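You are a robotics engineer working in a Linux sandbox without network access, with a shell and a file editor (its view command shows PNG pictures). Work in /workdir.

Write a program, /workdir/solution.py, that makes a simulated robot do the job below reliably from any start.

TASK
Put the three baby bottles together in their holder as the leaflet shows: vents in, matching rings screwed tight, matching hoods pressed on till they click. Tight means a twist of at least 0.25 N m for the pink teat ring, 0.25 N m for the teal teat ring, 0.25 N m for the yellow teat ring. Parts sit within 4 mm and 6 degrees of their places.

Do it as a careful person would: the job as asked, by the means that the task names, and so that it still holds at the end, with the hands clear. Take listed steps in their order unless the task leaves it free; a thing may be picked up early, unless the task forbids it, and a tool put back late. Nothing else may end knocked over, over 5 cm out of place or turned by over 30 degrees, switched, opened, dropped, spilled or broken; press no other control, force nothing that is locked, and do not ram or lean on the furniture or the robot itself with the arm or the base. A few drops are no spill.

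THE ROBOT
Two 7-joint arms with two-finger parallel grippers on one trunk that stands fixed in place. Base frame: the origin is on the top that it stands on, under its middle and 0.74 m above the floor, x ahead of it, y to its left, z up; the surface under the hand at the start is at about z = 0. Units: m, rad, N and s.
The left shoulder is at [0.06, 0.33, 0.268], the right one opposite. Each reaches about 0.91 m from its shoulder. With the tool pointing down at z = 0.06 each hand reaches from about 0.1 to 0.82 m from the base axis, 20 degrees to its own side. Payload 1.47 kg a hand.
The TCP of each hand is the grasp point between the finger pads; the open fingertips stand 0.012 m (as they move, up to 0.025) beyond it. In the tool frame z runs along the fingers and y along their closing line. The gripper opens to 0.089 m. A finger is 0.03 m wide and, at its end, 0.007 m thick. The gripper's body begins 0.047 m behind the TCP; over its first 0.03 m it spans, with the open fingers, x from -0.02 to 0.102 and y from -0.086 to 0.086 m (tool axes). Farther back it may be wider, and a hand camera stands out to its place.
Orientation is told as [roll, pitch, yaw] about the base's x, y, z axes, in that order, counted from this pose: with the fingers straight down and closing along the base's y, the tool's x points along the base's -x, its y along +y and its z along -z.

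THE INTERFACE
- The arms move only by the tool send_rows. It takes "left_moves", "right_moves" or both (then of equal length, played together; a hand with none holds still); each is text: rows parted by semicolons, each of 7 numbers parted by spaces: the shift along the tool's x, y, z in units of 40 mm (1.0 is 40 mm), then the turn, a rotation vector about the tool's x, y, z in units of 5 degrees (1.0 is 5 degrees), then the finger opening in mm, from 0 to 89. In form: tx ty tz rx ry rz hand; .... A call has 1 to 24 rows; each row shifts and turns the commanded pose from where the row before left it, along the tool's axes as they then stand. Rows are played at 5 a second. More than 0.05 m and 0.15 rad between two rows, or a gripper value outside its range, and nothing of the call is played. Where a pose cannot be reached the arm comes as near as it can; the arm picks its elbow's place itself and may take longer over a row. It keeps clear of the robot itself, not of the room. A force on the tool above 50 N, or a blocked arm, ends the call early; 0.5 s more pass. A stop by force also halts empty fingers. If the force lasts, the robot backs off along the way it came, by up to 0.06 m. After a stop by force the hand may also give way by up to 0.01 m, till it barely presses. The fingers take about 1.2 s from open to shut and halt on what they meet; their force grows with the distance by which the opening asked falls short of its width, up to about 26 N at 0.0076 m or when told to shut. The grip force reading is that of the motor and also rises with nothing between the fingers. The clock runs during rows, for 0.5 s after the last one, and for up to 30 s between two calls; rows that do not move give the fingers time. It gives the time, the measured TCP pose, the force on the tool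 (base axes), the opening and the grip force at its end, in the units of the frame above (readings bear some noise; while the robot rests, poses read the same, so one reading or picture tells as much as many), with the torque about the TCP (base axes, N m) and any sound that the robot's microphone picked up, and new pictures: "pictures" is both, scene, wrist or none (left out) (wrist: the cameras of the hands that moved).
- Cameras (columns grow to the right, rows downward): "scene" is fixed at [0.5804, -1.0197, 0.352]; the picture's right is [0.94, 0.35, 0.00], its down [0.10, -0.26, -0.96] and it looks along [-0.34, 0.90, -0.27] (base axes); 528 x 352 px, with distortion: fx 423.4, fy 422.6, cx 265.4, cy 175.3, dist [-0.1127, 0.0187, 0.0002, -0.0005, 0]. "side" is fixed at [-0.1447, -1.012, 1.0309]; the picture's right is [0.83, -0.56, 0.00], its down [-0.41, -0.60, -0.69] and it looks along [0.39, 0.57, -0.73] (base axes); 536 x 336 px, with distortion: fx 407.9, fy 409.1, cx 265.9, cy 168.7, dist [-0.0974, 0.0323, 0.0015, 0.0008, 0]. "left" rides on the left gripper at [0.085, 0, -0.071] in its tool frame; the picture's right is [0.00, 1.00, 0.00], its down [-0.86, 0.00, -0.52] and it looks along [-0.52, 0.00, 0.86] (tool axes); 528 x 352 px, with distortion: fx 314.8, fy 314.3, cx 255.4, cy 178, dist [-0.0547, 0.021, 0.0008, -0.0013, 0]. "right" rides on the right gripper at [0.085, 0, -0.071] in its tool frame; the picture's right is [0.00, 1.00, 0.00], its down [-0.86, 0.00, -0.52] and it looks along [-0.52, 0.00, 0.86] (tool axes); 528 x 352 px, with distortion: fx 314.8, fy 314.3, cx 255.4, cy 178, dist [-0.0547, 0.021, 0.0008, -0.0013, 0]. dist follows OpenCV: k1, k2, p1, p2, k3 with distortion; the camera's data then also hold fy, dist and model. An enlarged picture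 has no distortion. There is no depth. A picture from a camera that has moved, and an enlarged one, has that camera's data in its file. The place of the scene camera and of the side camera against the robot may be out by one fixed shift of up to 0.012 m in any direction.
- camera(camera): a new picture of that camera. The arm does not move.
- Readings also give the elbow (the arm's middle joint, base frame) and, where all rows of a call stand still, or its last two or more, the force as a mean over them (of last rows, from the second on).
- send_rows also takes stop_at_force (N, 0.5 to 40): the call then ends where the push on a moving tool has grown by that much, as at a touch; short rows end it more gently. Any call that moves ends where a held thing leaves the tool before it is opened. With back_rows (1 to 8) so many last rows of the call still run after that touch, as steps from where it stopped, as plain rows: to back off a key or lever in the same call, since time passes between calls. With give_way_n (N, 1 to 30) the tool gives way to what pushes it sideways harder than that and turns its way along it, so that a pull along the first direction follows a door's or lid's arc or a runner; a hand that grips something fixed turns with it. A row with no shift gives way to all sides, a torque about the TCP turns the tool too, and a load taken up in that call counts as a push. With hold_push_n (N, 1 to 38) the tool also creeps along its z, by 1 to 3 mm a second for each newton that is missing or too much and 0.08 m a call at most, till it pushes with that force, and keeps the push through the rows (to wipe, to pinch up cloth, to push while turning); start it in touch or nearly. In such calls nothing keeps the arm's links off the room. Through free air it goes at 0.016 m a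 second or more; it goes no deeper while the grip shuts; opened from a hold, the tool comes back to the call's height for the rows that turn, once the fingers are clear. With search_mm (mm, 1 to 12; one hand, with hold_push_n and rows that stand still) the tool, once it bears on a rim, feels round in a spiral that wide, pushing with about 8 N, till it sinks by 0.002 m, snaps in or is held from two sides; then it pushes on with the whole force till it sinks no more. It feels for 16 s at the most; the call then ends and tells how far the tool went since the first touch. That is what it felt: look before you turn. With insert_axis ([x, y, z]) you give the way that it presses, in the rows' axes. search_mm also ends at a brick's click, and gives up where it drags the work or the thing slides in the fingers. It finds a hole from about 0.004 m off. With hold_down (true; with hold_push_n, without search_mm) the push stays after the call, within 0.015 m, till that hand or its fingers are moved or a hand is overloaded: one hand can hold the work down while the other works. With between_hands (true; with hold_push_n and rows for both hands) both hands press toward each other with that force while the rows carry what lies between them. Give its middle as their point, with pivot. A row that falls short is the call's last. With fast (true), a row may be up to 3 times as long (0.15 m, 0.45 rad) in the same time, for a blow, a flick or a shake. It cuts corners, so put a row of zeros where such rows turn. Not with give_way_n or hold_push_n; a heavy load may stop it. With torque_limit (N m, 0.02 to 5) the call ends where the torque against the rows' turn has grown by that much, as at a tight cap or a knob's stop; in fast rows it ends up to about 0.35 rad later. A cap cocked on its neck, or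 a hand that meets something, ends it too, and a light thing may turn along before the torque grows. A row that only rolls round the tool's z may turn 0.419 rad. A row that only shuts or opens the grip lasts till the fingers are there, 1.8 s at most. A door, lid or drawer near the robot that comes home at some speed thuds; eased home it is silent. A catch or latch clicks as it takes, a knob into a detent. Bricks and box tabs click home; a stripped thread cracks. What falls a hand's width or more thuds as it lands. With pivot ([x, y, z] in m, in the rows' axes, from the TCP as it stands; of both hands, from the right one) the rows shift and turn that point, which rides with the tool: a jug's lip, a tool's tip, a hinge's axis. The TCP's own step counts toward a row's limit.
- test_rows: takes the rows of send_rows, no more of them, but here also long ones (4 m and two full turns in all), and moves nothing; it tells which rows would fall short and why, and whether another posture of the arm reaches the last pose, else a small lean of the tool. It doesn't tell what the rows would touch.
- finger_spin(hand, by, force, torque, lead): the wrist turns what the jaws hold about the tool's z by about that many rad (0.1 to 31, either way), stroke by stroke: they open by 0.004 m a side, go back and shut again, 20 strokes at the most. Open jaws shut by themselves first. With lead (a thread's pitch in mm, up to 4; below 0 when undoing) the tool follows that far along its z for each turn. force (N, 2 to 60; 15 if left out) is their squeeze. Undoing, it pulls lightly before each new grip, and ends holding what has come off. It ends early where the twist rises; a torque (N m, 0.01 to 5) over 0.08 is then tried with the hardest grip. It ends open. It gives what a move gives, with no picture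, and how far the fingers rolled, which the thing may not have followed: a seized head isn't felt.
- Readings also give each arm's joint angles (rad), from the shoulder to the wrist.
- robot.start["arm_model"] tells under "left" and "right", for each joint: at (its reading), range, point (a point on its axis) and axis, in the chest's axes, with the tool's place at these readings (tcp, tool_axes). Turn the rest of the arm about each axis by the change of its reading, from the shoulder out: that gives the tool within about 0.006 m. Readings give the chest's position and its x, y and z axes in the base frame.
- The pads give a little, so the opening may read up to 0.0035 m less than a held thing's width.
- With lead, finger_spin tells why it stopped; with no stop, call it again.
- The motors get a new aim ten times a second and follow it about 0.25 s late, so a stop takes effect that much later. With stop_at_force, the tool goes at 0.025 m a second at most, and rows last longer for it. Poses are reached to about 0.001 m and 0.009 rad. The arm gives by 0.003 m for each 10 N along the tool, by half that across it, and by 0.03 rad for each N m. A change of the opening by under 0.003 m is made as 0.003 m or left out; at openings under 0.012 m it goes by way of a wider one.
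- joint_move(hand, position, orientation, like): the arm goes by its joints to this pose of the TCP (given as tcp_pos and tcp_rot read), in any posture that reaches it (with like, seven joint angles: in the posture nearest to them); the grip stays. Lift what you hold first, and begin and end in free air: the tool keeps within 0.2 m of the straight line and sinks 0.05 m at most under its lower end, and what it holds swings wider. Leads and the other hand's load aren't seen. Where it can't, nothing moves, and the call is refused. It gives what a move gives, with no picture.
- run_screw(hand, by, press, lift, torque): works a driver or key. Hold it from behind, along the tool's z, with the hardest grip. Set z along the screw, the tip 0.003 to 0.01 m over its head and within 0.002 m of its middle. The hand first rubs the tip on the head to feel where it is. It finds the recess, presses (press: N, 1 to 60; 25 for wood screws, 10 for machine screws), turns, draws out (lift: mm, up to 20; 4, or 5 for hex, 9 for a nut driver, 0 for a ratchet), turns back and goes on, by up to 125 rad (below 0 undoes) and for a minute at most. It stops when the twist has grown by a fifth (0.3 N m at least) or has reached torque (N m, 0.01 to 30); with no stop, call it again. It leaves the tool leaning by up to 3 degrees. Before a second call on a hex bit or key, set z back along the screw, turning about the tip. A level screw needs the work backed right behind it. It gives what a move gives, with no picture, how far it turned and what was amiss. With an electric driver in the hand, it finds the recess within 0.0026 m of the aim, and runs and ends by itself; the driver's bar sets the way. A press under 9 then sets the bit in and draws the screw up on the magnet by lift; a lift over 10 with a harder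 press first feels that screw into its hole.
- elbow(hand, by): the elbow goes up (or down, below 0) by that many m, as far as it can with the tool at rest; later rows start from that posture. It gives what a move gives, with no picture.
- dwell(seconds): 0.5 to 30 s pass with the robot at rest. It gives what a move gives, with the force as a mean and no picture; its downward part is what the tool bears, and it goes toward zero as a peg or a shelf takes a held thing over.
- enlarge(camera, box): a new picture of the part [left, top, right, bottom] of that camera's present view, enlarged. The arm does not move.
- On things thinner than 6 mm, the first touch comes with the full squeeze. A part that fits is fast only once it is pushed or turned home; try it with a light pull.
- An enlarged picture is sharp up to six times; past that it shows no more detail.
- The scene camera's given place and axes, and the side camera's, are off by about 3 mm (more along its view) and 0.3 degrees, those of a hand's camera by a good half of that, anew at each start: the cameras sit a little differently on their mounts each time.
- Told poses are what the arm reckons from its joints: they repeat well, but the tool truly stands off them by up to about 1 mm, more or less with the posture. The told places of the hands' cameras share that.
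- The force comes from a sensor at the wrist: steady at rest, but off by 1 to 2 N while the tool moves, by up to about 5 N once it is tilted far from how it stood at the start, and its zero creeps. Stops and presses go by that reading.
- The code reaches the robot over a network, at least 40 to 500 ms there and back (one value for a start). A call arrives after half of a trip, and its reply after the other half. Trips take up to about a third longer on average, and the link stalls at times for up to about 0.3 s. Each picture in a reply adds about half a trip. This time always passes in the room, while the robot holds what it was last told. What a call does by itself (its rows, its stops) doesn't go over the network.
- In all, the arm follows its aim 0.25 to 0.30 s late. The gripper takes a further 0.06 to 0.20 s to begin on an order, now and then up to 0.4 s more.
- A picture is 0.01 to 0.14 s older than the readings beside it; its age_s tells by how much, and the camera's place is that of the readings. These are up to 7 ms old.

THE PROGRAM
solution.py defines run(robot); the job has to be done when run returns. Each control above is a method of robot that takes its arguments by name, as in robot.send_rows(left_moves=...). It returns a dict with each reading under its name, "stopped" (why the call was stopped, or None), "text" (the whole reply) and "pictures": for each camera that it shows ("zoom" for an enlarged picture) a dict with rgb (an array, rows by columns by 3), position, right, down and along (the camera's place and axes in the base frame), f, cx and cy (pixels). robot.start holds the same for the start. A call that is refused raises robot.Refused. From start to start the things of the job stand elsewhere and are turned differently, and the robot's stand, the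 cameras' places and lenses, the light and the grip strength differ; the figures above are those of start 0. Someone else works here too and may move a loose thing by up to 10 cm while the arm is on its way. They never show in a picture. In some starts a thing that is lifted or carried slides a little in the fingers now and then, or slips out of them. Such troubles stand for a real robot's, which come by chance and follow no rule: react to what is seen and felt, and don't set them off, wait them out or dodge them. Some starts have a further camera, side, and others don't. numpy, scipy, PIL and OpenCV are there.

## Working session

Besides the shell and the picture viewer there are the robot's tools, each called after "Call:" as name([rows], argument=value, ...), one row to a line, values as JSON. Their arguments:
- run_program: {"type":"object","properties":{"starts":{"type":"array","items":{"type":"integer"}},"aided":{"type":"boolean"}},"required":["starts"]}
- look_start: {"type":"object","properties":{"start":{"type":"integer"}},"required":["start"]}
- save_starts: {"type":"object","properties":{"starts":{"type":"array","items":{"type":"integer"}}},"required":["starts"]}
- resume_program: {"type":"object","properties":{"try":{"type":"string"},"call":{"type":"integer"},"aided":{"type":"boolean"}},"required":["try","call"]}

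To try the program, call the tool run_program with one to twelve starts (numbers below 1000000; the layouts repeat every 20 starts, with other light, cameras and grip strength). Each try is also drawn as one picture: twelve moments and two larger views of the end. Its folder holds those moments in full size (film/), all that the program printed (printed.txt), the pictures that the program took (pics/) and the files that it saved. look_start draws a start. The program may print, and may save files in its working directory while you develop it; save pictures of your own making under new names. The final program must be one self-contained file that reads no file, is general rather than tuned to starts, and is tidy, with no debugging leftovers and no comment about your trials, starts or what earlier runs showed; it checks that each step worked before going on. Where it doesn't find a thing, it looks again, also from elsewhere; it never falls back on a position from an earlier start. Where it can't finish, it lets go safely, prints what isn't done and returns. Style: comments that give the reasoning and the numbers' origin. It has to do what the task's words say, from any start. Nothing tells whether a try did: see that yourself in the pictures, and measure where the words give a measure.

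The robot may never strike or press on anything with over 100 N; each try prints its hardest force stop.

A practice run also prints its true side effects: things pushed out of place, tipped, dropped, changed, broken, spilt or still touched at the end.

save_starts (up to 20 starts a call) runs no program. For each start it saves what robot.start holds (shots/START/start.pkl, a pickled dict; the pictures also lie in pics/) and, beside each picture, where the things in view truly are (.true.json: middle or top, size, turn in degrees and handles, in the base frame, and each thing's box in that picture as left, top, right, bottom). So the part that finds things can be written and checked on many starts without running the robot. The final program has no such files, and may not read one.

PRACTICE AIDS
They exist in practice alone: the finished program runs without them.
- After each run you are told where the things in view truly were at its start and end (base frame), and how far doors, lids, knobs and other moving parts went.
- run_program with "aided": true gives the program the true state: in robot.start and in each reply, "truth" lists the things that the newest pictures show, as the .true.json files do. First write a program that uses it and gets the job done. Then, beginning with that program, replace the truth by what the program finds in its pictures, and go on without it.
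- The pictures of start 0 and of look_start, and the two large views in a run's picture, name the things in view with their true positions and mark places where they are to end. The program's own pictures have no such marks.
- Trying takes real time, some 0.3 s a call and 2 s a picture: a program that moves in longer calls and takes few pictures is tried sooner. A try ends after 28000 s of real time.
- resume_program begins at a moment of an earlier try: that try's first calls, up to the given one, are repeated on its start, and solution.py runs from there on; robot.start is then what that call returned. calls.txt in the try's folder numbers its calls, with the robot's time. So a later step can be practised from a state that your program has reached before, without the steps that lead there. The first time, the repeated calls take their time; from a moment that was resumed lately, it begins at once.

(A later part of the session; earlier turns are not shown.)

```bash
cd /workdir; cat src/10_geometry.py src/20_arms.py src/30_things.py
```

```text
import itertools
from collections import Counter, namedtuple

import numpy as np
import cv2
from scipy.spatial.transform import Rotation

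# ----------------------------------------------------------------------------- geometry

UP = np.array([0.0, 0.0, 1.0])
TOOL_DOWN = np.diag([-1.0, 1.0, -1.0])  # the tool's axes at roll = pitch = yaw = 0
HANDS = ("left", "right")


def other(hand):
    return "right" if hand == "left" else "left"


def norm(v):
    return np.linalg.norm(v, axis=-1)


def unit(v):
    v = np.asarray(v, float)
    return v / np.maximum(norm(v), 1e-12)[..., None]


def turn(vector):
    """Rotation matrix of a rotation vector."""
    return Rotation.from_rotvec(vector).as_matrix()


def turn_between(Ra, Rb):
    """Rotation vector, in Ra's own axes, that takes Ra to Rb."""
    return Rotation.from_matrix(np.swapaxes(Ra, -1, -2) @ Rb).as_rotvec()


def heading(angle):
    """Level unit vector."""
    angle = np.asarray(angle, float)
    return np.stack([np.cos(angle), np.sin(angle), np.zeros_like(angle)], -1)


def angle_between(a, b):
    return np.arccos(np.clip(np.sum(unit(a) * unit(b), -1), -1, 1))


def wrap(angle):
    return (angle + np.pi) % (2 * np.pi) - np.pi


def frame_about(axis):
    """Axes whose z is the given one and whose y is level."""
    z = unit(axis)
    y = np.cross(UP, z)
    y = unit(y) if norm(y) > 1e-6 else np.array([0.0, 1.0, 0.0])
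    return np.column_stack([np.cross(y, z), y, z])


def axes_from_xz(x, z):
    return np.stack([x, np.cross(z, x), z], -1)


def box_distance(points, centre, axes, half):
    d = np.abs((points - centre) @ axes) - half
    return norm(np.maximum(d, 0)) + np.minimum(d.max(-1), 0)


# ----------------------------------------------------------------------------- the robot's body

# The right arm as spheres (link, x, y, z, radius), from its foot and with all joints at zero,
# laid over pictures of it. The left arm is its mirror image.
ARM_SPHERES = np.array([
    (0, 0, 0, -0.022, 0.068), (0, 0, 0, 0.04, 0.054), (0, 0, 0, 0.08, 0.054), (0, 0, 0, 0.12, 0.054),
    (0, 0, 0, 0.16, 0.054), (0, -0.085, 0, 0.035, 0.035),
    (1, 0, 0, 0.21, 0.054), (1, 0, 0, 0.268, 0.056), (1, 0, 0.035, 0.268, 0.056),
    (2, 0, 0.085, 0.268, 0.055), (2, 0, 0.085, 0.32, 0.05), (2, 0, 0.075, 0.37, 0.052),
    (2, 0, 0.03, 0.385, 0.054), (2, 0, 0, 0.40, 0.056), (2, 0, 0, 0.455, 0.052),
    (3, 0.015, 0, 0.51, 0.054), (3, 0.0525, 0, 0.561, 0.054), (3, 0.0525, -0.03, 0.561, 0.052),
    (4, 0.0525, -0.085, 0.561, 0.048), (4, 0.02, -0.075, 0.60, 0.046), (4, -0.02, -0.035, 0.63, 0.05),
    (4, -0.025, 0, 0.675, 0.047), (4, -0.025, 0, 0.725, 0.044),
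    (5, -0.025, 0, 0.775, 0.043), (5, -0.025, -0.035, 0.815, 0.042), (5, -0.025, -0.06, 0.86, 0.038),
    (5, -0.025, -0.058, 0.9035, 0.043),
    (6, -0.025, 0, 0.9035, 0.045), (6, -0.06, 0, 0.9035, 0.043), (6, -0.101, 0, 0.905, 0.047),
    (6, -0.101, 0, 0.945, 0.043), (7, -0.101, 0, 0.985, 0.044)])

CAMERA_AT = np.array([0.085, 0.0, -0.071])  # the hand camera in the tool frame, as specified
CAMERA_AXES = np.column_stack([(0, 1, 0), unit((-0.86, 0, -0.52)), unit((-0.52, 0, 0.86))])
FULLY_OPEN = 0.089
JOINT_WEIGHTS = np.array([1.5, 1.5, 1.0, 1.0, 0.6, 0.6, 0.35])  # how much of the arm each joint swings


def finger_reach(opening):
    """How far the fingertips stand beyond the TCP. They swing on 55 mm links, which gives the
    specified 12 mm when open and 25 mm at the most."""
    return np.sqrt(0.055 ** 2 - (opening / 2 - 0.009) ** 2) - 0.030


def hand_spheres(opening):
    """The gripper as spheres (x, y, z, radius) in the tool frame."""
    tip, pad = finger_reach(opening), opening / 2
    # The knuckle's corner lies 50 mm from its hinge, 0.45 rad outside the link to the finger.
    link = np.arctan2(pad - 0.009, tip + 0.030) + 0.45
    hinge, boss = np.array([0.035, -0.091]), np.array([pad + 0.026, tip - 0.061])
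    corner = hinge + 0.050 * np.array([np.sin(link), np.cos(link)])
    pads, rest = [], []
    for side in (-1, 1):
        for x in (-0.0122, -0.004, 0.004, 0.0122):
            pads.append((x, side * (pad + 0.0035), tip - 0.0035, 0.004))
        for back in (0.011, 0.02, 0.029, 0.037):
            pads += [(x, side * (pad + 0.006), tip - back, 0.006) for x in (-0.0105, 0, 0.0105)]
        for x in (-0.008, 0.008):
            rest += [(x, side * (pad + 0.011), tip - 0.046, 0.009), (x, side * boss[0], boss[1], 0.009),
                     (x, side * (pad / 2 + 0.0155), tip / 2 - 0.061, 0.008)]
        for y, z in (corner, (corner + boss) / 2, (corner + hinge) / 2):
            rest.append((0, side * y, z, 0.009))
    rest += [(x, y, -0.060, 0.015) for x in (-0.012, 0.012) for y in (-0.037, -0.013, 0.013, 0.037)]
    rest += [(0, y, -0.085, 0.031) for y in (-0.024, 0, 0.024)]
    rest += [(0, y, -0.118, 0.037) for y in (-0.02, 0.02)] + [(0, 0, -0.150, 0.044)]
    rest += [(-0.043, 0, z, 0.021) for z in (-0.099, -0.119)]  # the box on the gripper's back
    rest += [(0.092, 0, -0.083, 0.021), (0.072, 0, -0.103, 0.010), (0.058, 0, -0.116, 0.010),
             (0.044, 0, -0.128, 0.010)]  # the camera and its bracket
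    return np.array(pads + rest)


def camera_poses(place, along, rolls):
    """Tool poses that put the hand camera at a place, looking along a direction. At roll 0 the
    picture's bottom, where the fingers show, is its far side."""
    along = unit(along)
    right = unit(np.cross(UP, along))
    right = right * np.cos(rolls)[:, None] + np.cross(along, right) * np.sin(rolls)[:, None]
    R = axes_from_xz(right, np.broadcast_to(along, right.shape)) @ CAMERA_AXES.T
    return place - R @ CAMERA_AT, R


class Arm:
    """Kinematics of one arm, for many postures at once."""

    def __init__(self, model, chest):
        self.limits = np.array(model["range"], float)
        self._set_joints(np.array(model["point"]) + chest, unit(model["axis"]))
        self.tcp = np.array(model["tcp"]) + chest
        self.tool = Rotation.from_matrix(np.array(model["tool_axes"]).T).as_matrix()
        # The model is given at the start's posture: carry it back to all joints at zero.
        self.tcp, self.tool, points, axes = (a[0] for a in self._chain(-np.array([model["at"]])))
        self._set_joints(points, axes)
        self.foot = self.points[0] * [1, 1, 0]
        self.side = np.sign(self.foot[1])  # +1 for the left arm
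        self.link = ARM_SPHERES[:, 0].astype(int)
        self.centres = self.foot + ARM_SPHERES[:, 1:4] * [1, -self.side, 1]
        self.radii = ARM_SPHERES[:, 4]

    def _set_joints(self, points, axes):
        self.points, self.axes = points, axes
        self.cross = np.array([np.cross(np.eye(3), a) for a in axes])

    def _links(self, q):
        """Each link's turn and shift from the zero posture."""
        R, t = [np.tile(np.eye(3), (len(q), 1, 1))], [np.zeros((len(q), 3))]
        sin, cos = np.sin(q)[..., None, None], np.cos(q)[..., None, None]
        for j, K in enumerate(self.cross):
            joint = R[j] @ self.points[j] + t[j]
            R.append(R[j] @ (np.eye(3) + sin[:, j] * K + (1 - cos[:, j]) * (K @ K)))
            t.append(joint - R[-1] @ self.points[j])
        return np.stack(R, 1), np.stack(t, 1)

    def _chain(self, q):
        R, t = self._links(q)
        points = np.einsum("njab,jb->nja", R[:, :7], self.points) + t[:, :7]
        axes = np.einsum("njab,jb->nja", R[:, :7], self.axes)
        return R[:, 7] @ self.tcp + t[:, 7], R[:, 7] @ self.tool, points, axes

    def pose(self, q):
        p, R = self._chain(np.atleast_2d(q))[:2]
        return (p, R) if np.ndim(q) == 2 else (p[0], R[0])

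    def spheres(self, q, on_tool):
        """Centres of the arm's spheres, then of those that ride on the tool, and all radii."""
        R, t = self._links(np.atleast_2d(q))
        arm = np.einsum("nsab,sb->nsa", R[:, self.link], self.centres) + t[:, self.link]
        at_zero = self.tcp + on_tool[:, :3] @ self.tool.T
        hand = at_zero @ np.swapaxes(R[:, 7], 1, 2) + t[:, 7, None]
        return np.concatenate([arm, hand], 1), np.concatenate([self.radii, on_tool[:, 3]])

    def follow(self, p, R, q, steps=6, swivel=1.0):
        """Least joint motion from postures q to poses (p, R), which is how the arm follows rows.
        A small swivel keeps joint 3, and with it the elbow's lean. Also tells which got there."""
        q, weight = np.array(q, float), np.array([1, 1, swivel, 1, 1, 1, 1.0])
        for step in range(steps + 1):
            at, axes_now, points, axes = self._chain(q)
            miss = Rotation.from_matrix(R @ np.swapaxes(axes_now, 1, 2)).as_rotvec()
            miss = np.hstack([p - at, 0.3 * miss])  # 0.3 m makes turns comparable to shifts
            if step == steps or norm(miss).max() < 2e-5:
                return q, norm(miss) < 5e-4
            J = np.concatenate([np.cross(axes, at[:, None] - points), 0.3 * axes], 2) * weight[:, None]
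            gain = np.linalg.solve(np.swapaxes(J, 1, 2) @ J + 2e-5 * np.eye(6), miss[..., None])
            dq = (J @ gain)[..., 0] * weight
            q += dq * np.minimum(1, 0.5 / np.maximum(np.abs(dq).max(1), 1e-9))[:, None]

    def solve(self, p, R, swivels=(0.0,), flips=(1,)):
        """Elbow-up postures for the poses (p, R): (postures, index of each one's pose)."""
        index = np.tile(np.arange(len(p)), len(swivels) * len(flips))
        swivel = np.repeat(swivels, len(p) * len(flips))
        flip = np.tile(np.repeat(flips, len(p)), len(swivels))
        p, R = p[index], R[index]
        # First guess: a two-link arm reaches the wrist, and the wrist turns as a ball joint.
        upper, fore = self.points[3] - self.points[1], self.points[5] - self.points[3]
        a, b, lean_a, lean_b = norm(upper), norm(fore), np.arctan2(*upper[::2]), np.arctan2(*fore[::2])
        offset = self.tool.T @ (self.points[5] - self.tcp)
        sense = self.axes[0, 2]
        q = np.zeros((len(p), 7))
        q[:, 2] = swivel
        beside = np.zeros((len(p), 3))
        for _ in range(3):
            wrist = p + R[:, :, 2] * offset[2] + beside - self.points[1]
            far = np.clip(norm(wrist), abs(a - b) + 0.02, a + b - 0.002)
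            q[:, 1] = (np.arctan2(norm(wrist[:, :2]), wrist[:, 2]) - lean_a
                       - np.arccos((a * a + far * far - b * b) / (2 * a * far)))
            q[:, 3] = np.pi - np.arccos((a * a + b * b - far * far) / (2 * a * b)) + lean_a - lean_b
            q[:, 0], q[:, 4:] = 0, 0
            reached = self._chain(q)[2][:, 5] - self.points[1]
            q[:, 0] = sense * (np.arctan2(wrist[:, 1], wrist[:, 0]) - np.arctan2(reached[:, 1], reached[:, 0]))
            M = np.swapaxes(self._links(q)[0][:, 4], 1, 2) @ R @ self.tool.T
            q[:, 4] = sense * np.arctan2(flip * M[:, 1, 2], flip * M[:, 0, 2])
            q[:, 5] = flip * np.arccos(np.clip(M[:, 2, 2], -1, 1))
            q[:, 6] = sense * np.arctan2(flip * M[:, 2, 1], -flip * M[:, 2, 0])
            points = self._chain(q)[2]
            beside = points[:, 5] - points[:, 6]
            beside -= R[:, :, 2] * np.sum(beside * R[:, :, 2], 1)[:, None]
        q, good = self.follow(p, R, q, steps=14, swivel=0.2)
        q[:, ::2] = wrap(q[:, ::2])
        good &= self.room(q) > 0
        return q[good], index[good]

    def elbow_rise(self, q):
        """The upward share of the direction in which the elbow stands off the line from shoulder to wrist."""
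        shoulder, elbow, wrist = np.swapaxes(self._chain(q)[2][:, 1::2], 0, 1)
        line = unit(wrist - shoulder)
        return unit(np.cross(line, np.cross(elbow - shoulder, line)))[:, 2]

    def room(self, q):
        """How far the joints stay from their limits, less a reserve: at a limit the arm would
        swing its elbow instead. The reserve is largest for the rolling joints, which drift most."""
        reserve = np.array([0.15, 0.12, 0.15, 0.05, 0.2, 0.12, 0.25])
        return (np.minimum(q - self.limits[:, 0], self.limits[:, 1] - q) - reserve).min(-1)


# ----------------------------------------------------------------------------- the things of the job

# What a pixel may show. OWN stands for a part's own colour, RIM for the strip round its outline.
UNKNOWN, TABLE, PLAIN, CLEAR, OWN, RIM = range(6)
PAINT = {"pink": 6, "teal": 7, "yellow": 8, "blue": 9}
COLOURS = ("pink", "teal", "yellow")


class Shape:
    """A solid of revolution. Its z runs up its axis, from its lowest point as it is assembled.
    pieces: convex slices, each (its look, [(z, radius), ...]), measured in enlarged pictures.
    waist: where the pads take it: its z and its width there, how far that lies in from the
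        fingertips at most, and how far below it they may reach without touching the table.
    rests: the tilts, in degrees, at which it can lie on the table.
    seat: the height of its lowest point when it has been set in its place on the holder.
    entry: from how far above that it can meet anything on its way in."""

    CELL, SPAN = 0.0005, 0.07

    def __init__(self, name, pieces, waist, rests, seat, entry):
        self.name, self.waist, self.rests, self.seat, self.entry = name, waist, np.radians(rests), seat, entry
        around = heading(np.arange(32) * np.pi / 16)
        self.pieces = [(look, np.vstack([r * around + z * UP for z, r in rings])) for look, rings in pieces]
        self.profile = np.vstack([rings for _, rings in pieces])
        self.height, self.radius = self.profile.max(0)
        self.bound = np.hypot(self.height / 2, self.radius)
        # Signed distances in the half plane (z, radius), as a table.
        rows, cols = int((self.height + 2 * self.SPAN) / self.CELL), int((self.radius + self.SPAN) / self.CELL)
        z, r = np.arange(rows) * self.CELL - self.SPAN, np.arange(cols) * self.CELL
        inside = (r < self.radius_at(z)[:, None]).astype(np.uint8)
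        self.table = self.CELL * (cv2.distanceTransform(1 - inside, cv2.DIST_L2, 5)
                                  - cv2.distanceTransform(inside, cv2.DIST_L2, 5))

    def radius_at(self, z):
        return np.interp(z, *self.profile.T, left=0, right=0)

    def lowest(self, tilt):
        """Height of its lowest point over its base point."""
        return (self.profile @ [np.cos(tilt), -np.sin(tilt)]).min()


BOTTLE = Shape("bottle", [(OWN, [(0, 0.0255), (0.003, 0.028), (0.080, 0.028)]),
                          (CLEAR, [(0.080, 0.0275), (0.093, 0.027), (0.106, 0.0215)]),
                          (CLEAR, [(0.106, 0.0215), (0.118, 0.0215)])],
               waist=(0.078, 0.056, 0.0145, 1), rests=(0, 90, 180), seat=0.008, entry=0.024)
VENT = Shape("vent", [(OWN, [(0, 0.004), (0.061, 0.004)]),
                      (OWN, [(0.061, 0.004), (0.087, 0.0185), (0.094, 0.0185)]),
                      (OWN, [(0.094, 0.021), (0.103, 0.021)])],
             waist=(0.0985, 0.042, 0.009, 1), rests=(79, 10, 180), seat=0.032, entry=0.094)
RING = Shape("teat ring", [(OWN, [(0, 0.0285), (0.0145, 0.0285)]),
                           (OWN, [(0.0145, 0.0258), (0.023, 0.026), (0.0255, 0.024)]),
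                           (PLAIN, [(0.0255, 0.0185), (0.032, 0.0185), (0.043, 0.007)]),
                           (PLAIN, [(0.043, 0.006), (0.057, 0.006), (0.0605, 0.003)])],
             waist=(0.011, 0.057, 0.008, 0.008), rests=(0, 90, 120), seat=0.1185, entry=0.017)
HOOD = Shape("hood", [(OWN, [(0, 0.0288), (0.024, 0.0288), (0.0475, 0.0197), (0.0515, 0.015)])],
             waist=(0.016, 0.0575, 0.0115, 0.012), rests=(0, 90, 112, 180), seat=0.130, entry=0.02)
SHAPES = (BOTTLE, VENT, RING, HOOD)  # in the leaflet's order
RING_HOME = 0.1135  # the height of a ring's foot once it is screwed down


class Part:
    """A bottle, vent, ring or hood, and where it is believed to be."""

    def __init__(self, shape, colour, base=(0, 0, 0), axis=UP):
        self.shape, self.colour, self.paint = shape, colour, PAINT[colour]
        self.base, self.axis = np.array(base, float), unit(axis)
        self.paints, self.hollow = [self.paint], shape is BOTTLE
        self.seen = False  # is its place known?
        self.resting = True  # does it rest on something level, in one of its usual ways?
        self.fast = False  # has it been screwed tight or clicked on?
        self.pinch = np.zeros(3)  # along which line it is squeezed oval, and by what share of its width

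    def __str__(self):
        return f"{self.colour} {self.shape.name}"

    def at(self, z):
        return self.base + z * self.axis

    @property
    def middle(self):
        return self.at(self.shape.height / 2)

    @property
    def tilt(self):
        return angle_between(self.axis, UP)

    def copy(self, base=None, axis=None):
        return Part(self.shape, self.colour, self.base if base is None else base, self.axis if axis is None else axis)

    def rested(self, tilt, towards=0.0, spot=(0, 0, 0)):
        """A copy that rests on the table with its middle over a spot."""
        axis = heading(towards) * np.sin(tilt) + UP * np.cos(tilt)
        return self.copy(spot - axis * [1, 1, 0] * self.shape.height / 2 - UP * self.shape.lowest(tilt), axis)

    def spheres(self):
        """Spheres (x, y, z, radius) on its axis that cover it."""
        shape, z = self.shape, np.linspace(0.008, self.shape.height - 0.008, 7)
        radii = np.maximum(shape.radius_at(z - 0.006), shape.radius_at(z + 0.006)) + 0.001
        return np.column_stack([self.base + z[:, None] * self.axis, radii])

    def put(self, like):
        self.base, self.axis, self.resting, self.seen = like.base.copy(), like.axis.copy(), like.resting, True

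    def move(self, shift, spin=(0, 0, 0)):
        """Shift it, and spin it about its middle."""
        middle, self.axis = self.middle + shift, turn(spin) @ self.axis
        self.base = middle - self.axis * self.shape.height / 2

    def freedom(self):
        """How far a fit may shift and turn it: axes, and the six spreads along and about them.
        What stands flat keeps its height and stays level."""
        axes = frame_about(self.axis)
        axes = axes_from_xz(np.cross(axes[:, 1], UP), UP)
        if not self.resting:
            return axes, [0.02, 0.02, 0.02, 0.3, 0.3, 0.3]
        if abs(self.axis[2]) > 0.9999:
            return axes, [0.03, 0.03, 0.0002, 1e-5, 1e-5, 1e-5]
        return axes, [0.03, 0.03, 0.002, 0.02 + 0.2 * self.axis[2] ** 2, 0.04, 0.6]

    def pieces(self):
        axes = frame_about(self.axis)
        axes -= np.outer(self.pinch, unit(self.pinch) @ axes)
        return [(self.paint if look == OWN else look, self.base + points @ axes.T) for look, points in self.shape.pieces]

    def distance(self, points):
        shape = self.shape
        out = norm(points - self.middle) - shape.bound
        near = out < shape.SPAN
        d = points[near] - self.base
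        z = d @ self.axis
        row = np.clip((z + shape.SPAN) / shape.CELL + 0.5, 0, len(shape.table) - 1).astype(int)
        col = np.minimum(norm(d - z[:, None] * self.axis) / shape.CELL + 0.5, shape.table.shape[1] - 1)
        out[near] = np.maximum(out[near], shape.table[row, col.astype(int)])
        return out


class Hold(Part):
    """A part as it sits at the fingers, placed in the tool's frame. Its axis leans from the tool's
    -z towards the camera by lean, and its point at height z lies at (x, depth) in that frame."""

    def __init__(self, part, lean, z, x, depth, width):
        axis = np.array([np.sin(lean), 0, -np.cos(lean)])
        super().__init__(part.shape, part.colour, np.array([x, 0, depth]) - z * axis, axis)
        self.part, self.lean, self.z, self.width = part, lean, z, width
        self.tries = 0  # how often it has been on its way to be set down

    @classmethod
    def by_waist(cls, part, lean):
        """A leaning finger's lower corner would meet the table before a low waist lay on the pad.
        The waist is then shifted towards that corner, 15 mm from the pad's middle."""
        z, width, inset, room = part.shape.waist
        if part.shape is BOTTLE and abs(lean) > np.pi / 2:  # from its foot's end, its waist is out of reach
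            z = 0.03
        sin, cos = max(abs(np.sin(lean)), 0.01), max(np.cos(lean), 0.3)
        across = np.clip(0.015 - 0.4 * room / sin, 0, 0.009)
        inset = np.clip((room - (0.015 - across) * sin) / cos, 0.005, inset)
        return cls(part, lean, z, -np.sign(lean) * across, finger_reach(width) - inset, width)

    @classmethod
    def by_tube(cls, vent, lean):
        """A vent by its 8 mm tube, near the pads' corner that has to clear the table when it lies."""
        across = 0.010 * np.clip(4 * (VENT.rests[0] - abs(lean)), -1, 1)
        return cls(vent, lean, 0.045, np.sign(lean) * across, finger_reach(0.008) - 0.005, 0.008)

    def tool_poses(self, part, spins):
        """The parts are round, so the tool may stand at any spin about a part's axis."""
        R = frame_about(part.axis) @ turn(UP * spins[:, None]) @ frame_about(self.axis).T
        return part.base - R @ self.base, R

    def tool_pose(self, part, near):
        """Of these poses, the one whose axes are nearest to the given ones."""
        now = near @ self.axis
        R = turn(unit(np.cross(now, part.axis)) * angle_between(now, part.axis)) @ near
        return part.base - R @ self.base, R

    def carried(self, p, R, slide=0.006):
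        """The part in the room when the tool is at (p, R). It can slide and swing in the pads'
        plane; out of it, it only seems to move, by the camera's own error."""
        part = self.copy(p + R @ self.base, R @ self.axis)
        part.pinch = R @ self.pinch
        part.freedom = lambda: (R, [slide, 0.0005, slide, 0.005, slide / 0.03, 0.005])
        return part


class Fixture:
    """A white thing made of boxes that stands level. Its x runs along its length.
    BOXES: (middle, half sizes, lean about x), measured in pictures; it is searched for by the first."""

    BOXES, CORNER = (), 0.0
    YAWS, NEAREST = (0, 180), 0.05  # it is searched for at these turns (degrees), from this x on
    SUPPORT = 0.4  # the share of its outline that has to show; a likeness elsewhere has less
    paint, paints, hollow = PLAIN, (), True

    def __init__(self, place=(0, 0), yaw=0.0):
        self.base, self.yaw = np.array([place[0], place[1], 0.0]), yaw

    def __str__(self):
        return type(self).__name__.lower()

    @property
    def middle(self):
        return self.base

    @property
    def axes(self):
        return turn(UP * self.yaw)

    def to_world(self, points):
        return self.base + np.asarray(points, float) @ self.axes.T

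    def move(self, shift, spin=(0, 0, 0)):
        self.base, self.yaw = self.base + shift * np.array([1, 1, 0]), self.yaw + spin[2]

    def freedom(self):
        return np.eye(3), [0.03, 0.03, 1e-5, 1e-5, 1e-5, 0.2]

    def boxes(self):
        axes = self.axes
        return [(self.base + axes @ middle, axes @ turn([lean, 0, 0]), np.array(half)) for middle, half, lean in self.BOXES]

    def pieces(self):
        arc = heading((np.arange(16) + 0.5) * np.pi / 8)
        signs = np.vstack([np.sign(arc) + UP, np.sign(arc) - UP])
        return [(PLAIN, middle + (signs * (half - self.CORNER * (1 - UP)) + self.CORNER * np.vstack([arc, arc])) @ axes.T)
                for middle, axes, half in self.boxes()]

    def distance(self, points):
        return np.min([box_distance(points, *box) for box in self.boxes()], 0)


class Holder(Fixture):
    BOXES, CORNER = [((0, 0, 0.016), (0.128, 0.042, 0.016), 0)], 0.01
    WELLS = (-0.086, 0.0, 0.086)
    paints = [PAINT[colour] for colour in COLOURS]  # on its labels
    order = None  # the colours of its wells, once the labels are read

    def well(self, colour):
        return self.to_world([self.WELLS[self.order.index(colour)], 0, 0])


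class Stand(Fixture):
    BOXES = [((0, 0, 0.101), (0.107, 0.032, 0.002), 0), ((0, 0, 0.002), (0.11, 0.042, 0.002), 0),
             ((-0.105, 0, 0.052), (0.002, 0.032, 0.05), 0), ((0.105, 0, 0.052), (0.002, 0.032, 0.05), 0)]


class Leaflet(Fixture):
    BOXES = [((0, 0, 0.002), (0.21, 0.0965, 0.002), 0), ((0, -0.003, 0.1325), (0.21, 0.002, 0.161), -0.61)]
    YAWS, NEAREST, SUPPORT = (-120, -58), 0.4, 0.3  # it faces the robot; its back is against a white wall

    def wall_distance(self, points):
        """The leaflet stands with its back to a wall."""
        return self.base[0] + 0.08 - points[..., 0]
```

```bash
cd /workdir; cat src/40_vision.py
```

```text
# ----------------------------------------------------------------------------- reading pictures

DISC = cv2.getStructuringElement(cv2.MORPH_ELLIPSE, (5, 5))


def classify(rgb):
    """Label each pixel. The hue bands leave some 8 degrees round what the plastics show in warm and
    in cool light. Table and white differ in 3 log G - 2 log R - log B, which the light's warmth
    hardly changes: it is about 0.5 for the green table and 0 for white."""
    smooth = cv2.GaussianBlur(rgb, (0, 0), 0.8)
    hue, sat, val = cv2.split(cv2.cvtColor(smooth.astype(np.float32) / 255, cv2.COLOR_RGB2HSV))
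    labels = np.where(np.log(smooth + np.float32(4)) @ np.float32([-2, 3, -1]) > 0.24, TABLE, PLAIN).astype(np.uint8)
    # The table's deep shadows come near yellow in warm light, so yellow has to be brighter.
    for colour, low, high, pale, dark in (("pink", 322, 368, 0.2, 0.14), ("teal", 135, 184, 0.38, 0.12),
                                          ("yellow", 28, 62, 0.58, 0.27), ("blue", 184, 230, 0.2, 0.14)):
        labels[((hue - low) % 360 < high - low) & (sat > pale) & (val > dark)] = PAINT[colour]
    return labels


def fill(image, pixels, value):
    """Paint the convex hull of some pixel places."""
    hull = cv2.convexHull(np.clip(pixels, -2e4, 2e4).astype(np.float32))
    cv2.fillConvexPoly(image, np.round(hull * 16).astype(np.int32), int(value), shift=4)


class View:
    """A picture without its distortion, labelled, and the hand camera that took it. The camera's
    place is reckoned from the tool's pose (p, R), so that seeing and reaching share their errors.
    mount: that camera's error of place and turn, in its own axes, shared by all its views."""

    def __init__(self, picture, p, R, mount):
        self.f = np.array([picture["f"], picture.get("fy", picture["f"])])
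        self.centre = np.array([picture["cx"], picture["cy"]])
        self.K = np.array([[self.f[0], 0, self.centre[0]], [0, self.f[1], self.centre[1]], [0, 0, 1]])
        rgb = cv2.undistort(np.ascontiguousarray(picture["rgb"]), self.K, np.array(picture.get("dist", np.zeros(5)), float))
        self.image, self.labels = cv2.GaussianBlur(rgb.astype(np.float32), (0, 0), 0.6), classify(rgb)
        self.size = np.array(rgb.shape[1::-1])
        self.backdrop = np.zeros(self.labels.shape, bool)  # where colours are not those of parts
        self.told = p + R @ CAMERA_AT, R @ CAMERA_AXES
        self.mount, self.error = mount, np.zeros(6)  # the error is the arm's own in this posture
        self.place()

    def place(self):
        error = self.mount + self.error
        self.position, self.axes = self.told[0] + self.told[1] @ error[:3], self.told[1] @ turn(error[3:])

    def project(self, points):
        local = (points - self.position) @ self.axes
        return local[..., :2] / np.maximum(local[..., 2:], 0.01) * self.f + self.centre

    def rays(self, pixels):
        flat = (pixels - self.centre) / self.f
        return np.concatenate([flat, np.ones_like(flat[..., :1])], -1) @ self.axes.T

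    def on_plane(self, pixel, height):
        ray = self.rays(np.asarray(pixel, float))
        return self.position + ray * (height - self.position[2]) / min(ray[2], -0.05)

    def scale(self, point):
        """Pixels per metre at a point."""
        return self.f[0] / max((point - self.position) @ self.axes[:, 2], 0.01)

    def hide(self, centres, radii):
        """Blank out what these spheres cover."""
        ahead = (centres - self.position) @ self.axes[:, 2] > radii + 0.005
        sight = unit(centres[ahead] - self.position)
        a = unit(np.cross(sight, self.axes[:, 1]))
        circle = heading(np.arange(12) * np.pi / 6)
        rims = centres[ahead, None] + 1.1 * radii[ahead, None, None] * (circle @ np.stack([a, np.cross(sight, a), sight], 1))
        for rim in rims:
            fill(self.labels, self.project(rim), UNKNOWN)

    def mask(self, thing):
        """The pixels that a thing covers, with two more all round."""
        covered = np.zeros(self.labels.shape, np.uint8)
        for _, points in thing.pieces():
            if ((points - self.position) @ self.axes[:, 2]).max() > 0.01:
                fill(covered, self.project(points), 1)
        return cv2.dilate(covered, DISC) > 0

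    def far_first(self, thing):
        return sorted(thing.pieces(), key=lambda piece: -norm(piece[1].mean(0) - self.position))

    def drawing(self, thing):
        """The window round a thing, the labels that it would show there, and the share of it that
        falls inside the picture. None if it is out of view."""
        pieces = self.far_first(thing)
        pixels = [self.project(points) for _, points in pieces]
        rim, every = int(min(0.006 * self.scale(thing.middle), 20)) + 5, np.vstack(pixels)
        low, high = np.floor(every.min(0)) - rim, np.ceil(every.max(0)) + rim + 1
        corner, far = np.maximum(low, 0).astype(int), np.minimum(high, self.size).astype(int)
        if (far <= corner).any():
            return None
        drawn = np.zeros((far - corner)[::-1], np.uint8)
        for (look, _), piece in zip(pieces, pixels):
            fill(drawn, piece - corner, look)
        if isinstance(thing, Part) and thing.shape in (RING, HOOD) and (self.position - thing.base) @ thing.axis < 0:
            # Its mouth faces the camera, and may be too dark to show a colour.
            mouth = thing.base + 0.025 * heading(np.arange(16) * np.pi / 8) @ frame_about(thing.axis).T
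            fill(drawn, self.project(mouth) - corner, CLEAR)
        grown = cv2.dilate(drawn, cv2.getStructuringElement(cv2.MORPH_ELLIPSE, (2 * rim + 1, 2 * rim + 1)))
        drawn[(grown > 0) & (drawn == 0)] = RIM
        return np.s_[corner[1]:far[1], corner[0]:far[0]], drawn, np.prod(far - corner) / np.prod(high - low)

    def votes(self, thing):
        """For and against a thing being there, as shares of its area. Other things may stand in
        front of it, so only the bare table, or its colour where none should be, speaks against it."""
        drawing = self.drawing(thing)
        if drawing is None:
            return np.zeros(2)
        window, drawn, share = drawing
        # Colours bleed by two pixels, so nothing that near a border counts against it.
        inner = cv2.morphologyEx(drawn, cv2.MORPH_GRADIENT, DISC) == 0
        pairs, own = drawn * 10 + self.labels[window], thing.paint
        count, clash = (np.bincount(p.ravel(), minlength=100).reshape(10, 10) for p in (pairs, pairs[inner]))
        good, bad, area = count[own, own], clash[own, TABLE] + 2 * clash[RIM, own], count[own].sum()
        if own != PLAIN:  # a ring's teat counts as far as the ring itself shows
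            good += count[PLAIN, PLAIN] * good / max(area, 1)
            bad += clash[PLAIN, own] + clash[PLAIN, TABLE] + clash[own, PLAIN] / 4
            area += count[PLAIN].sum() + count[CLEAR].sum() / 6
        return np.array([good, bad]) * share / max(area, 30)

    def outline(self, thing):
        """Points on a thing's outline: in space, in the picture, their outward normals and looks."""
        hulls = []
        for look, points in self.far_first(thing):
            pixels = self.project(points)
            order = cv2.convexHull(np.clip(pixels, -2e4, 2e4).astype(np.float32), returnPoints=False)[:, 0]
            step = np.roll(pixels[order], -1, 0) - pixels[order]
            hulls.append((look, points[order], pixels[order], norm(step), unit(step[:, ::-1] * [1, -1])))
        found = []
        for i, (look, points, pixels, lengths, normals) in enumerate(hulls):
            ends = np.cumsum(lengths + 1e-9)  # far outside the picture, a hull may shrink to a point
            along = np.linspace(0, ends[-1], int(np.clip(ends[-1] / 3, 8, 150)), endpoint=False)
            edge = np.searchsorted(ends, along, side="right")
            back = ((ends[edge] - along) / (lengths[edge] + 1e-9))[:, None]
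            sample = points[edge] * back + points[(edge + 1) % len(points)] * (1 - back)
            at = self.project(sample)
            keep = (at > 2).all(1) & (at < self.size - 3).all(1) & ((sample - self.position) @ self.axes[:, 2] > 0.03)
            on_paint = np.zeros(len(at), bool)
            for k, (its_look, _, corners, _, outward) in enumerate(hulls):
                out = [(u @ outward.T - (corners * outward).sum(1)).max(1) for u in (at, at + 2 * normals[edge])]
                if k > i or (k < i and its_look == look):  # no edge shows behind a piece or on a like one
                    keep &= (out[0] > -0.05) & (out[1] > 1.2)
                elif k < i:
                    on_paint |= out[1] < -2
            # A clear piece has no edge of its own, but the paint behind it ends there.
            sense, look, keep = (-1, thing.paint, keep & on_paint) if look == CLEAR else (1, look, keep)
            found.append((sample[keep], at[keep], sense * normals[edge][keep], np.full(keep.sum(), look)))
        return [np.concatenate(column) for column in zip(*found)]

    def edges(self, thing, reach, others):
        """Search up to reach (m) across a thing's outline for the edge in the picture. Gives the
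        outline's points where there is one, the directions in space across it, how far out the
        edge lies (m), and at how many points it could be looked for."""
        points, pixels, normals, looks = self.outline(thing)
        clear = ~hidden(points, self.position, [o for o in others if o is not thing])
        points, pixels, normals, looks = points[clear], pixels[clear], normals[clear], looks[clear]
        if len(points) < 4:
            return points[:0], points[:0], np.zeros(0), 0
        half = int(np.clip(reach * self.scale(thing.middle), 2, 40)) + 3
        offsets = np.arange(-half, half + 1.0)
        line = (pixels[:, None] + offsets[:, None] * normals[:, None]).astype(np.float32)
        colours = cv2.remap(self.image, line[..., 0], line[..., 1], cv2.INTER_LINEAR)
        labels = cv2.remap(self.labels, line[..., 0], line[..., 1], cv2.INTER_NEAREST)
        inside = labels == looks[:, None]
        outside = ~inside & (labels != UNKNOWN)
        # A shadow's edge changes the brightness alone, so for colours little but the hue counts.
        change, beyond = colours[:, 2:] - colours[:, :-2], unit(np.roll(colours, -2, 1)[:, 1:-1] + 2)
        slope = norm(change - np.where(looks == PLAIN, 0, 0.7)[:, None, None] * beyond * np.sum(change * beyond, 2, keepdims=True))
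        score = slope[:, 2:-2] * (inside[:, :-6] | inside[:, 1:-5]) * (outside[:, 6:] | outside[:, 5:-1])
        score *= (labels[:, 6:] != UNKNOWN) * np.exp(-(offsets[3:-3] / half) ** 2)
        best, rows = score.argmax(1), np.arange(len(score))
        before, peak, after = (slope[rows, best + 2 + k] for k in (-1, 0, 1))
        found = offsets[best + 3] + np.clip((after - before) / np.maximum(2 * (2 * peak - before - after), 1e-3), -1, 1)
        found -= 0.5 * (looks == PLAIN)  # white blooms by half a pixel
        good = score[rows, best] > 5
        across = unit(np.cross(self.rays(pixels + normals[:, ::-1] * [-1, 1]), self.rays(pixels)))
        depth = (points - self.position) @ self.axes[:, 2]
        edge = self.position + self.rays(pixels + found[:, None] * normals) * depth[:, None]
        # A teat's outline is lost against a white background.
        lost = (looks == PLAIN) & inside[:, half + 3] & isinstance(thing, Part)
        looked = np.sum((labels[:, half + 3] != UNKNOWN) & ~lost)
        return points[good], across[good], np.sum((edge - points) * across, 1)[good], looked


def hidden(points, camera, things):
    """Which points lie behind one of the things: each line of sight is walked in safe steps."""
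    covered = np.zeros(len(points), bool)
    if len(points) == 0:
        return covered
    way, far, middle = unit(camera - points), norm(camera - points), points.mean(0)
    for thing in things:
        offset, sight = thing.middle - middle, unit(camera - middle)
        spread = norm(points - middle).max() + (0.065 if isinstance(thing, Part) else 0.3)
        if norm(offset - sight * max(offset @ sight, 0)) < spread:
            walked = np.full(len(points), 0.002)
            for _ in range(8):
                gap = thing.distance(points + way * walked[:, None])
                covered |= gap < 0.0005
                walked = np.minimum(walked + np.maximum(1.3 * gap, 0.004), far)
    return covered


def evidence(views, thing):
    """How many views' worth of a thing is seen where it is supposed to be, less what speaks
    against it, and how one-sided that is (1: nothing against it, -1: nothing for it)."""
    good, bad = np.sum([view.votes(thing) for view in views], 0)
    return good - bad, (good - bad) / (good + bad + 0.02)


def fit(views, things, others=(), reaches=(0.012, 0.007, 0.004, 0.003), together=False, calibrate=False):
    """Move things till their outlines lie on the edges in the views (Gauss-Newton, with outliers
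    weighed down), each by itself or together. With calibrate, the cameras' errors are unknowns too, with the specified
    spreads: 1.7 mm and 0.17 degrees for a mount, and under 1 mm for the arm in each posture."""
    mounts = list({id(view.mount): view.mount for view in views}.values())
    blocks = things + (views + mounts if calibrate else [])
    count = 1 if together else len(blocks)
    slot = {id(block): 6 * (i % count) + np.arange(6) for i, block in enumerate(blocks)}
    prior, moved = np.zeros((6 * count, 6 * count)), np.zeros(6 * count)
    for block in blocks:
        if isinstance(block, View):
            axes, spread = np.eye(3), [0.0005] * 3 + [0.001] * 3
        elif isinstance(block, np.ndarray):
            axes, spread = np.eye(3), [0.0015] * 3 + [0.003] * 3
        else:
            axes, spread = block.freedom()
        both = np.kron(np.eye(2), axes)
        prior[np.ix_(slot[id(block)], slot[id(block)])] = both / np.square(spread) @ both.T
    for reach in reaches:
        normal, pull = prior.copy(), -prior @ moved
        for view in views:
            for thing in things:
                points, across, offset, _ = view.edges(thing, reach, (*things, *others))
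                if len(points) < 4:
                    continue
                J = np.zeros((len(points), len(moved)))
                J[:, slot[id(thing)]] = np.hstack([across, np.cross(points - thing.middle, across)])
                if calibrate:
                    lever = np.cross(points - view.position, across)
                    J[:, slot[id(view)]] = J[:, slot[id(view.mount)]] = -np.hstack([across @ view.axes, lever @ view.axes])
                # An edge is good to half a pixel, the shapes to 0.3 mm; neighbours err alike.
                noise = np.hypot(0.5 / view.scale(thing.middle), 0.0003)
                weight = min(0.4, 25 / len(points)) / (noise ** 2 * (1 + (offset / max(reach / 3, noise)) ** 2) ** 2)
                normal += J.T @ (J * weight[:, None])
                pull += J.T @ (weight * offset)
        step = np.linalg.solve(normal, pull)
        moved += step
        for block in blocks:
            change = step[slot[id(block)]]
            if isinstance(block, View):
                block.error += change
            elif isinstance(block, np.ndarray):
                block += change
            else:
                block.move(change[:3], change[3:])
        for view in views:
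            view.place()


def find_fixture(views, kind, others=()):
    """A white thing of that kind in its place, or None. The views are laid onto the plane of its
    first box's top, where that face is white in all of them and has table round it in at least one."""
    cell, corner, size = 0.004, np.array([-0.15, -0.8]), (270, 400)
    (_, _, z), half, _ = kind.BOXES[0]
    white, seen, table = np.zeros((3, *size[::-1]), np.float32)
    cols, rows = np.arange(size[0]), np.arange(size[1])[:, None]
    for view in views:
        plane = np.column_stack([(cell, 0, 0), (0, cell, 0), np.append(corner, z + half[2]) - view.position])
        H = view.K @ view.axes.T @ plane
        labels = cv2.warpPerspective(view.labels, H, size, flags=cv2.INTER_NEAREST | cv2.WARP_INVERSE_MAP)
        labels[cols * H[2, 0] + rows * H[2, 1] < -H[2, 2]] = UNKNOWN  # behind the camera
        white += (labels == PLAIN) - 2.0 * (labels == TABLE)
        seen += labels != UNKNOWN
        table = np.maximum(table, labels == TABLE)
    white /= np.maximum(seen, 1)
    grid = np.stack(np.meshgrid(*[np.arange(-62, 63) * cell] * 2), -1)
    scores, yaws = [], np.radians(np.arange(*kind.YAWS, 4))
    for yaw in yaws:
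        out = (np.abs(grid @ turn(UP * yaw)[:2, :2]) - half[:2]).max(-1)
        face, strip = np.float32(out < 0), np.float32((out > 0.002) & (out < 0.016))
        scores.append(cv2.filter2D(white, -1, face / face.sum()) + cv2.filter2D(table, -1, strip / strip.sum()))
    scores, best, most = np.array(scores), None, 0
    scores[:, :, (corner[0] + cell * cols < kind.NEAREST) | (corner[0] + cell * cols > 0.85)] = -9
    for _ in range(6):
        k, row, col = np.unravel_index(scores.argmax(), scores.shape)
        scores[:, max(row - 12, 0):row + 13, max(col - 12, 0):col + 13] = -9
        guess = kind(corner + cell * np.array([col, row]), yaws[k])
        if all(norm(guess.base - o.base) > 0.07 for o in others if isinstance(o, Fixture)):
            fit(views, [guess], others, reaches=(0.016, 0.012, 0.009, 0.007, 0.005, 0.003))
            # A stretch of wall or floor may match as closely, but only with a little of the outline.
            support = edge_support(views, guess, others)
            amount = edge_support(views, guess, others, doubt=1000)
            if support > kind.SUPPORT and amount > most:
                best, most = guess, amount
    return best


def edge_counts(views, thing, others=()):
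    """At how many points of a thing's outline the views show its edge, and at how many they could."""
    near = looked = 0
    for view in views:
        offsets, count = view.edges(thing, 0.004, others)[2:]
        near, looked = near + np.sum(np.abs(offsets) < 1.2 / view.scale(thing.middle) + 0.001), looked + count
    return near, looked


def edge_support(views, thing, others=(), doubt=20):
    """The share of these, with doubt more points counted as showing no edge."""
    near, looked = edge_counts(views, thing, others)
    return near / (looked + doubt)


def read_labels(views, holder):
    """The colours of the holder's wells from the labels on its side, or None if they don't show."""
    shown = np.zeros((3, 3))
    patch = np.stack(np.meshgrid(np.linspace(-0.012, 0.012, 5), [0], np.linspace(0.012, 0.02, 3)), -1).reshape(-1, 3)
    for view, side, well in itertools.product(views, (-1, 1), range(3)):
        points = holder.to_world(patch + [holder.WELLS[well], side * holder.BOXES[0][1][1], 0])
        facing = unit(view.position - points[0]) @ holder.axes[:, 1] * side
        pixels = view.project(points).round().astype(int)
        if facing > 0.15 and (pixels >= 0).all() and (pixels < view.size).all():
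            labels = view.labels[pixels[:, 1], pixels[:, 0]]
            shown[well] += [facing * np.mean(labels == PAINT[colour]) for colour in COLOURS]
    ranked = sorted(itertools.permutations(range(3)), key=lambda order: -shown[range(3), order].sum())
    best, second = (shown[range(3), order].sum() for order in ranked[:2])
    return [COLOURS[i] for i in ranked[0]] if best - second > 0.3 and best > 1.3 * second else None


def strays(view, paint, things):
    """The blobs of a colour that none of the things accounts for: (area, pixel of the middle)."""
    left = np.uint8((view.labels == paint) & ~view.backdrop)
    for drawing in (view.drawing(thing) for thing in things if paint in thing.paints):
        if drawing:
            left[drawing[0]][drawing[1] > 0] = 0
    _, _, stats, centres = cv2.connectedComponentsWithStats(left)
    for pixels, centre in zip(stats[1:, cv2.CC_STAT_AREA], centres[1:]):
        spot = view.on_plane(centre, 0.025)
        area = pixels / view.scale(spot) ** 2
        if 2.5e-4 < area < 0.02 and norm(spot[:2]) < 1.0:  # from a quarter of a vent to four bottles
            yield area, centre


def find_parts(views, wanted, others, resting=True):
    """Look for loose parts and put them where they are seen. Each stray blob of their colour is
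    matched with each way that they can lie, and the best matches are fitted in all views."""
    for paint in sorted({part.paint for part in wanted}):
        missing, candidates = [part for part in wanted if part.paint == paint], []
        kinds = list({part.shape: part for part in missing}.values())
        blobs = [(area, view, centre) for view in views for area, centre in strays(view, paint, others)]
        for _, view, centre in sorted(blobs, key=lambda blob: -blob[0])[:30 if resting else 4]:
            explained = [guess for _, sure, guess in candidates if sure > 0.85]
            if all(norm(centre - c) > 6 for _, c in strays(view, paint, others + explained)):
                continue
            guesses = sorted(blob_guesses(view, centre, kinds, resting), key=lambda g: -np.subtract(*view.votes(g)))
            best = sorted(guesses[:8 if resting else 120], key=lambda g: -evidence(views, g)[0])[:2 if resting else 5]
            for guess in best + [g for g in guesses if g.tilt == 0 and resting and g not in best]:
                fit(views, [guess], others)
                amount, sure = evidence(views, guess)
                candidates.append((amount * (0.3 + edge_support(views, guess, others)), sure, guess))
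        for amount, sure, guess in sorted(candidates, key=lambda candidate: -candidate[0]):
            part = next((part for part in missing if part.shape is guess.shape), None)
            core = guess.spheres()[:, :3]
            apart = all(thing.distance(core).min() > -0.002 for thing in others
                        if not (guess.hollow and thing.paint == PAINT["blue"]) and (resting or not thing.hollow))
            if part and amount > 0.4 and sure > 0.55 and apart:
                part.put(guess)
                missing.remove(part)
                others = others + [part]


def blob_guesses(view, centre, kinds, resting):
    """Poses of each kind of part, placed so that its colour's middle shows at a pixel: either as
    it can rest on the table, or at any tilt and height, as it might lie on other things."""
    for kind in kinds:
        for tilt in kind.shape.rests if resting else np.linspace(0, np.pi, 7):
            for towards in np.arange(0, 2 * np.pi, 7 if np.sin(tilt) < 0.3 else np.pi / 8 if resting else np.pi / 6):
                for height in (0,) if resting else (0.005, 0.032, 0.07, 0.12):
                    guess = kind.rested(tilt, towards)
                    guess.move(view.on_plane(centre, guess.middle[2] + height) - guess.middle)
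                    guess.resting, drawing, z = resting, view.drawing(guess), guess.middle[2]
                    rows, cols = np.nonzero(drawing[1] == guess.paint) if drawing else ((), ())
                    if len(rows):
                        drawn = [cols.mean() + drawing[0][1].start, rows.mean() + drawing[0][0].start]
                        guess.move(view.on_plane(centre, z) - view.on_plane(drawn, z))
                        yield guess
```

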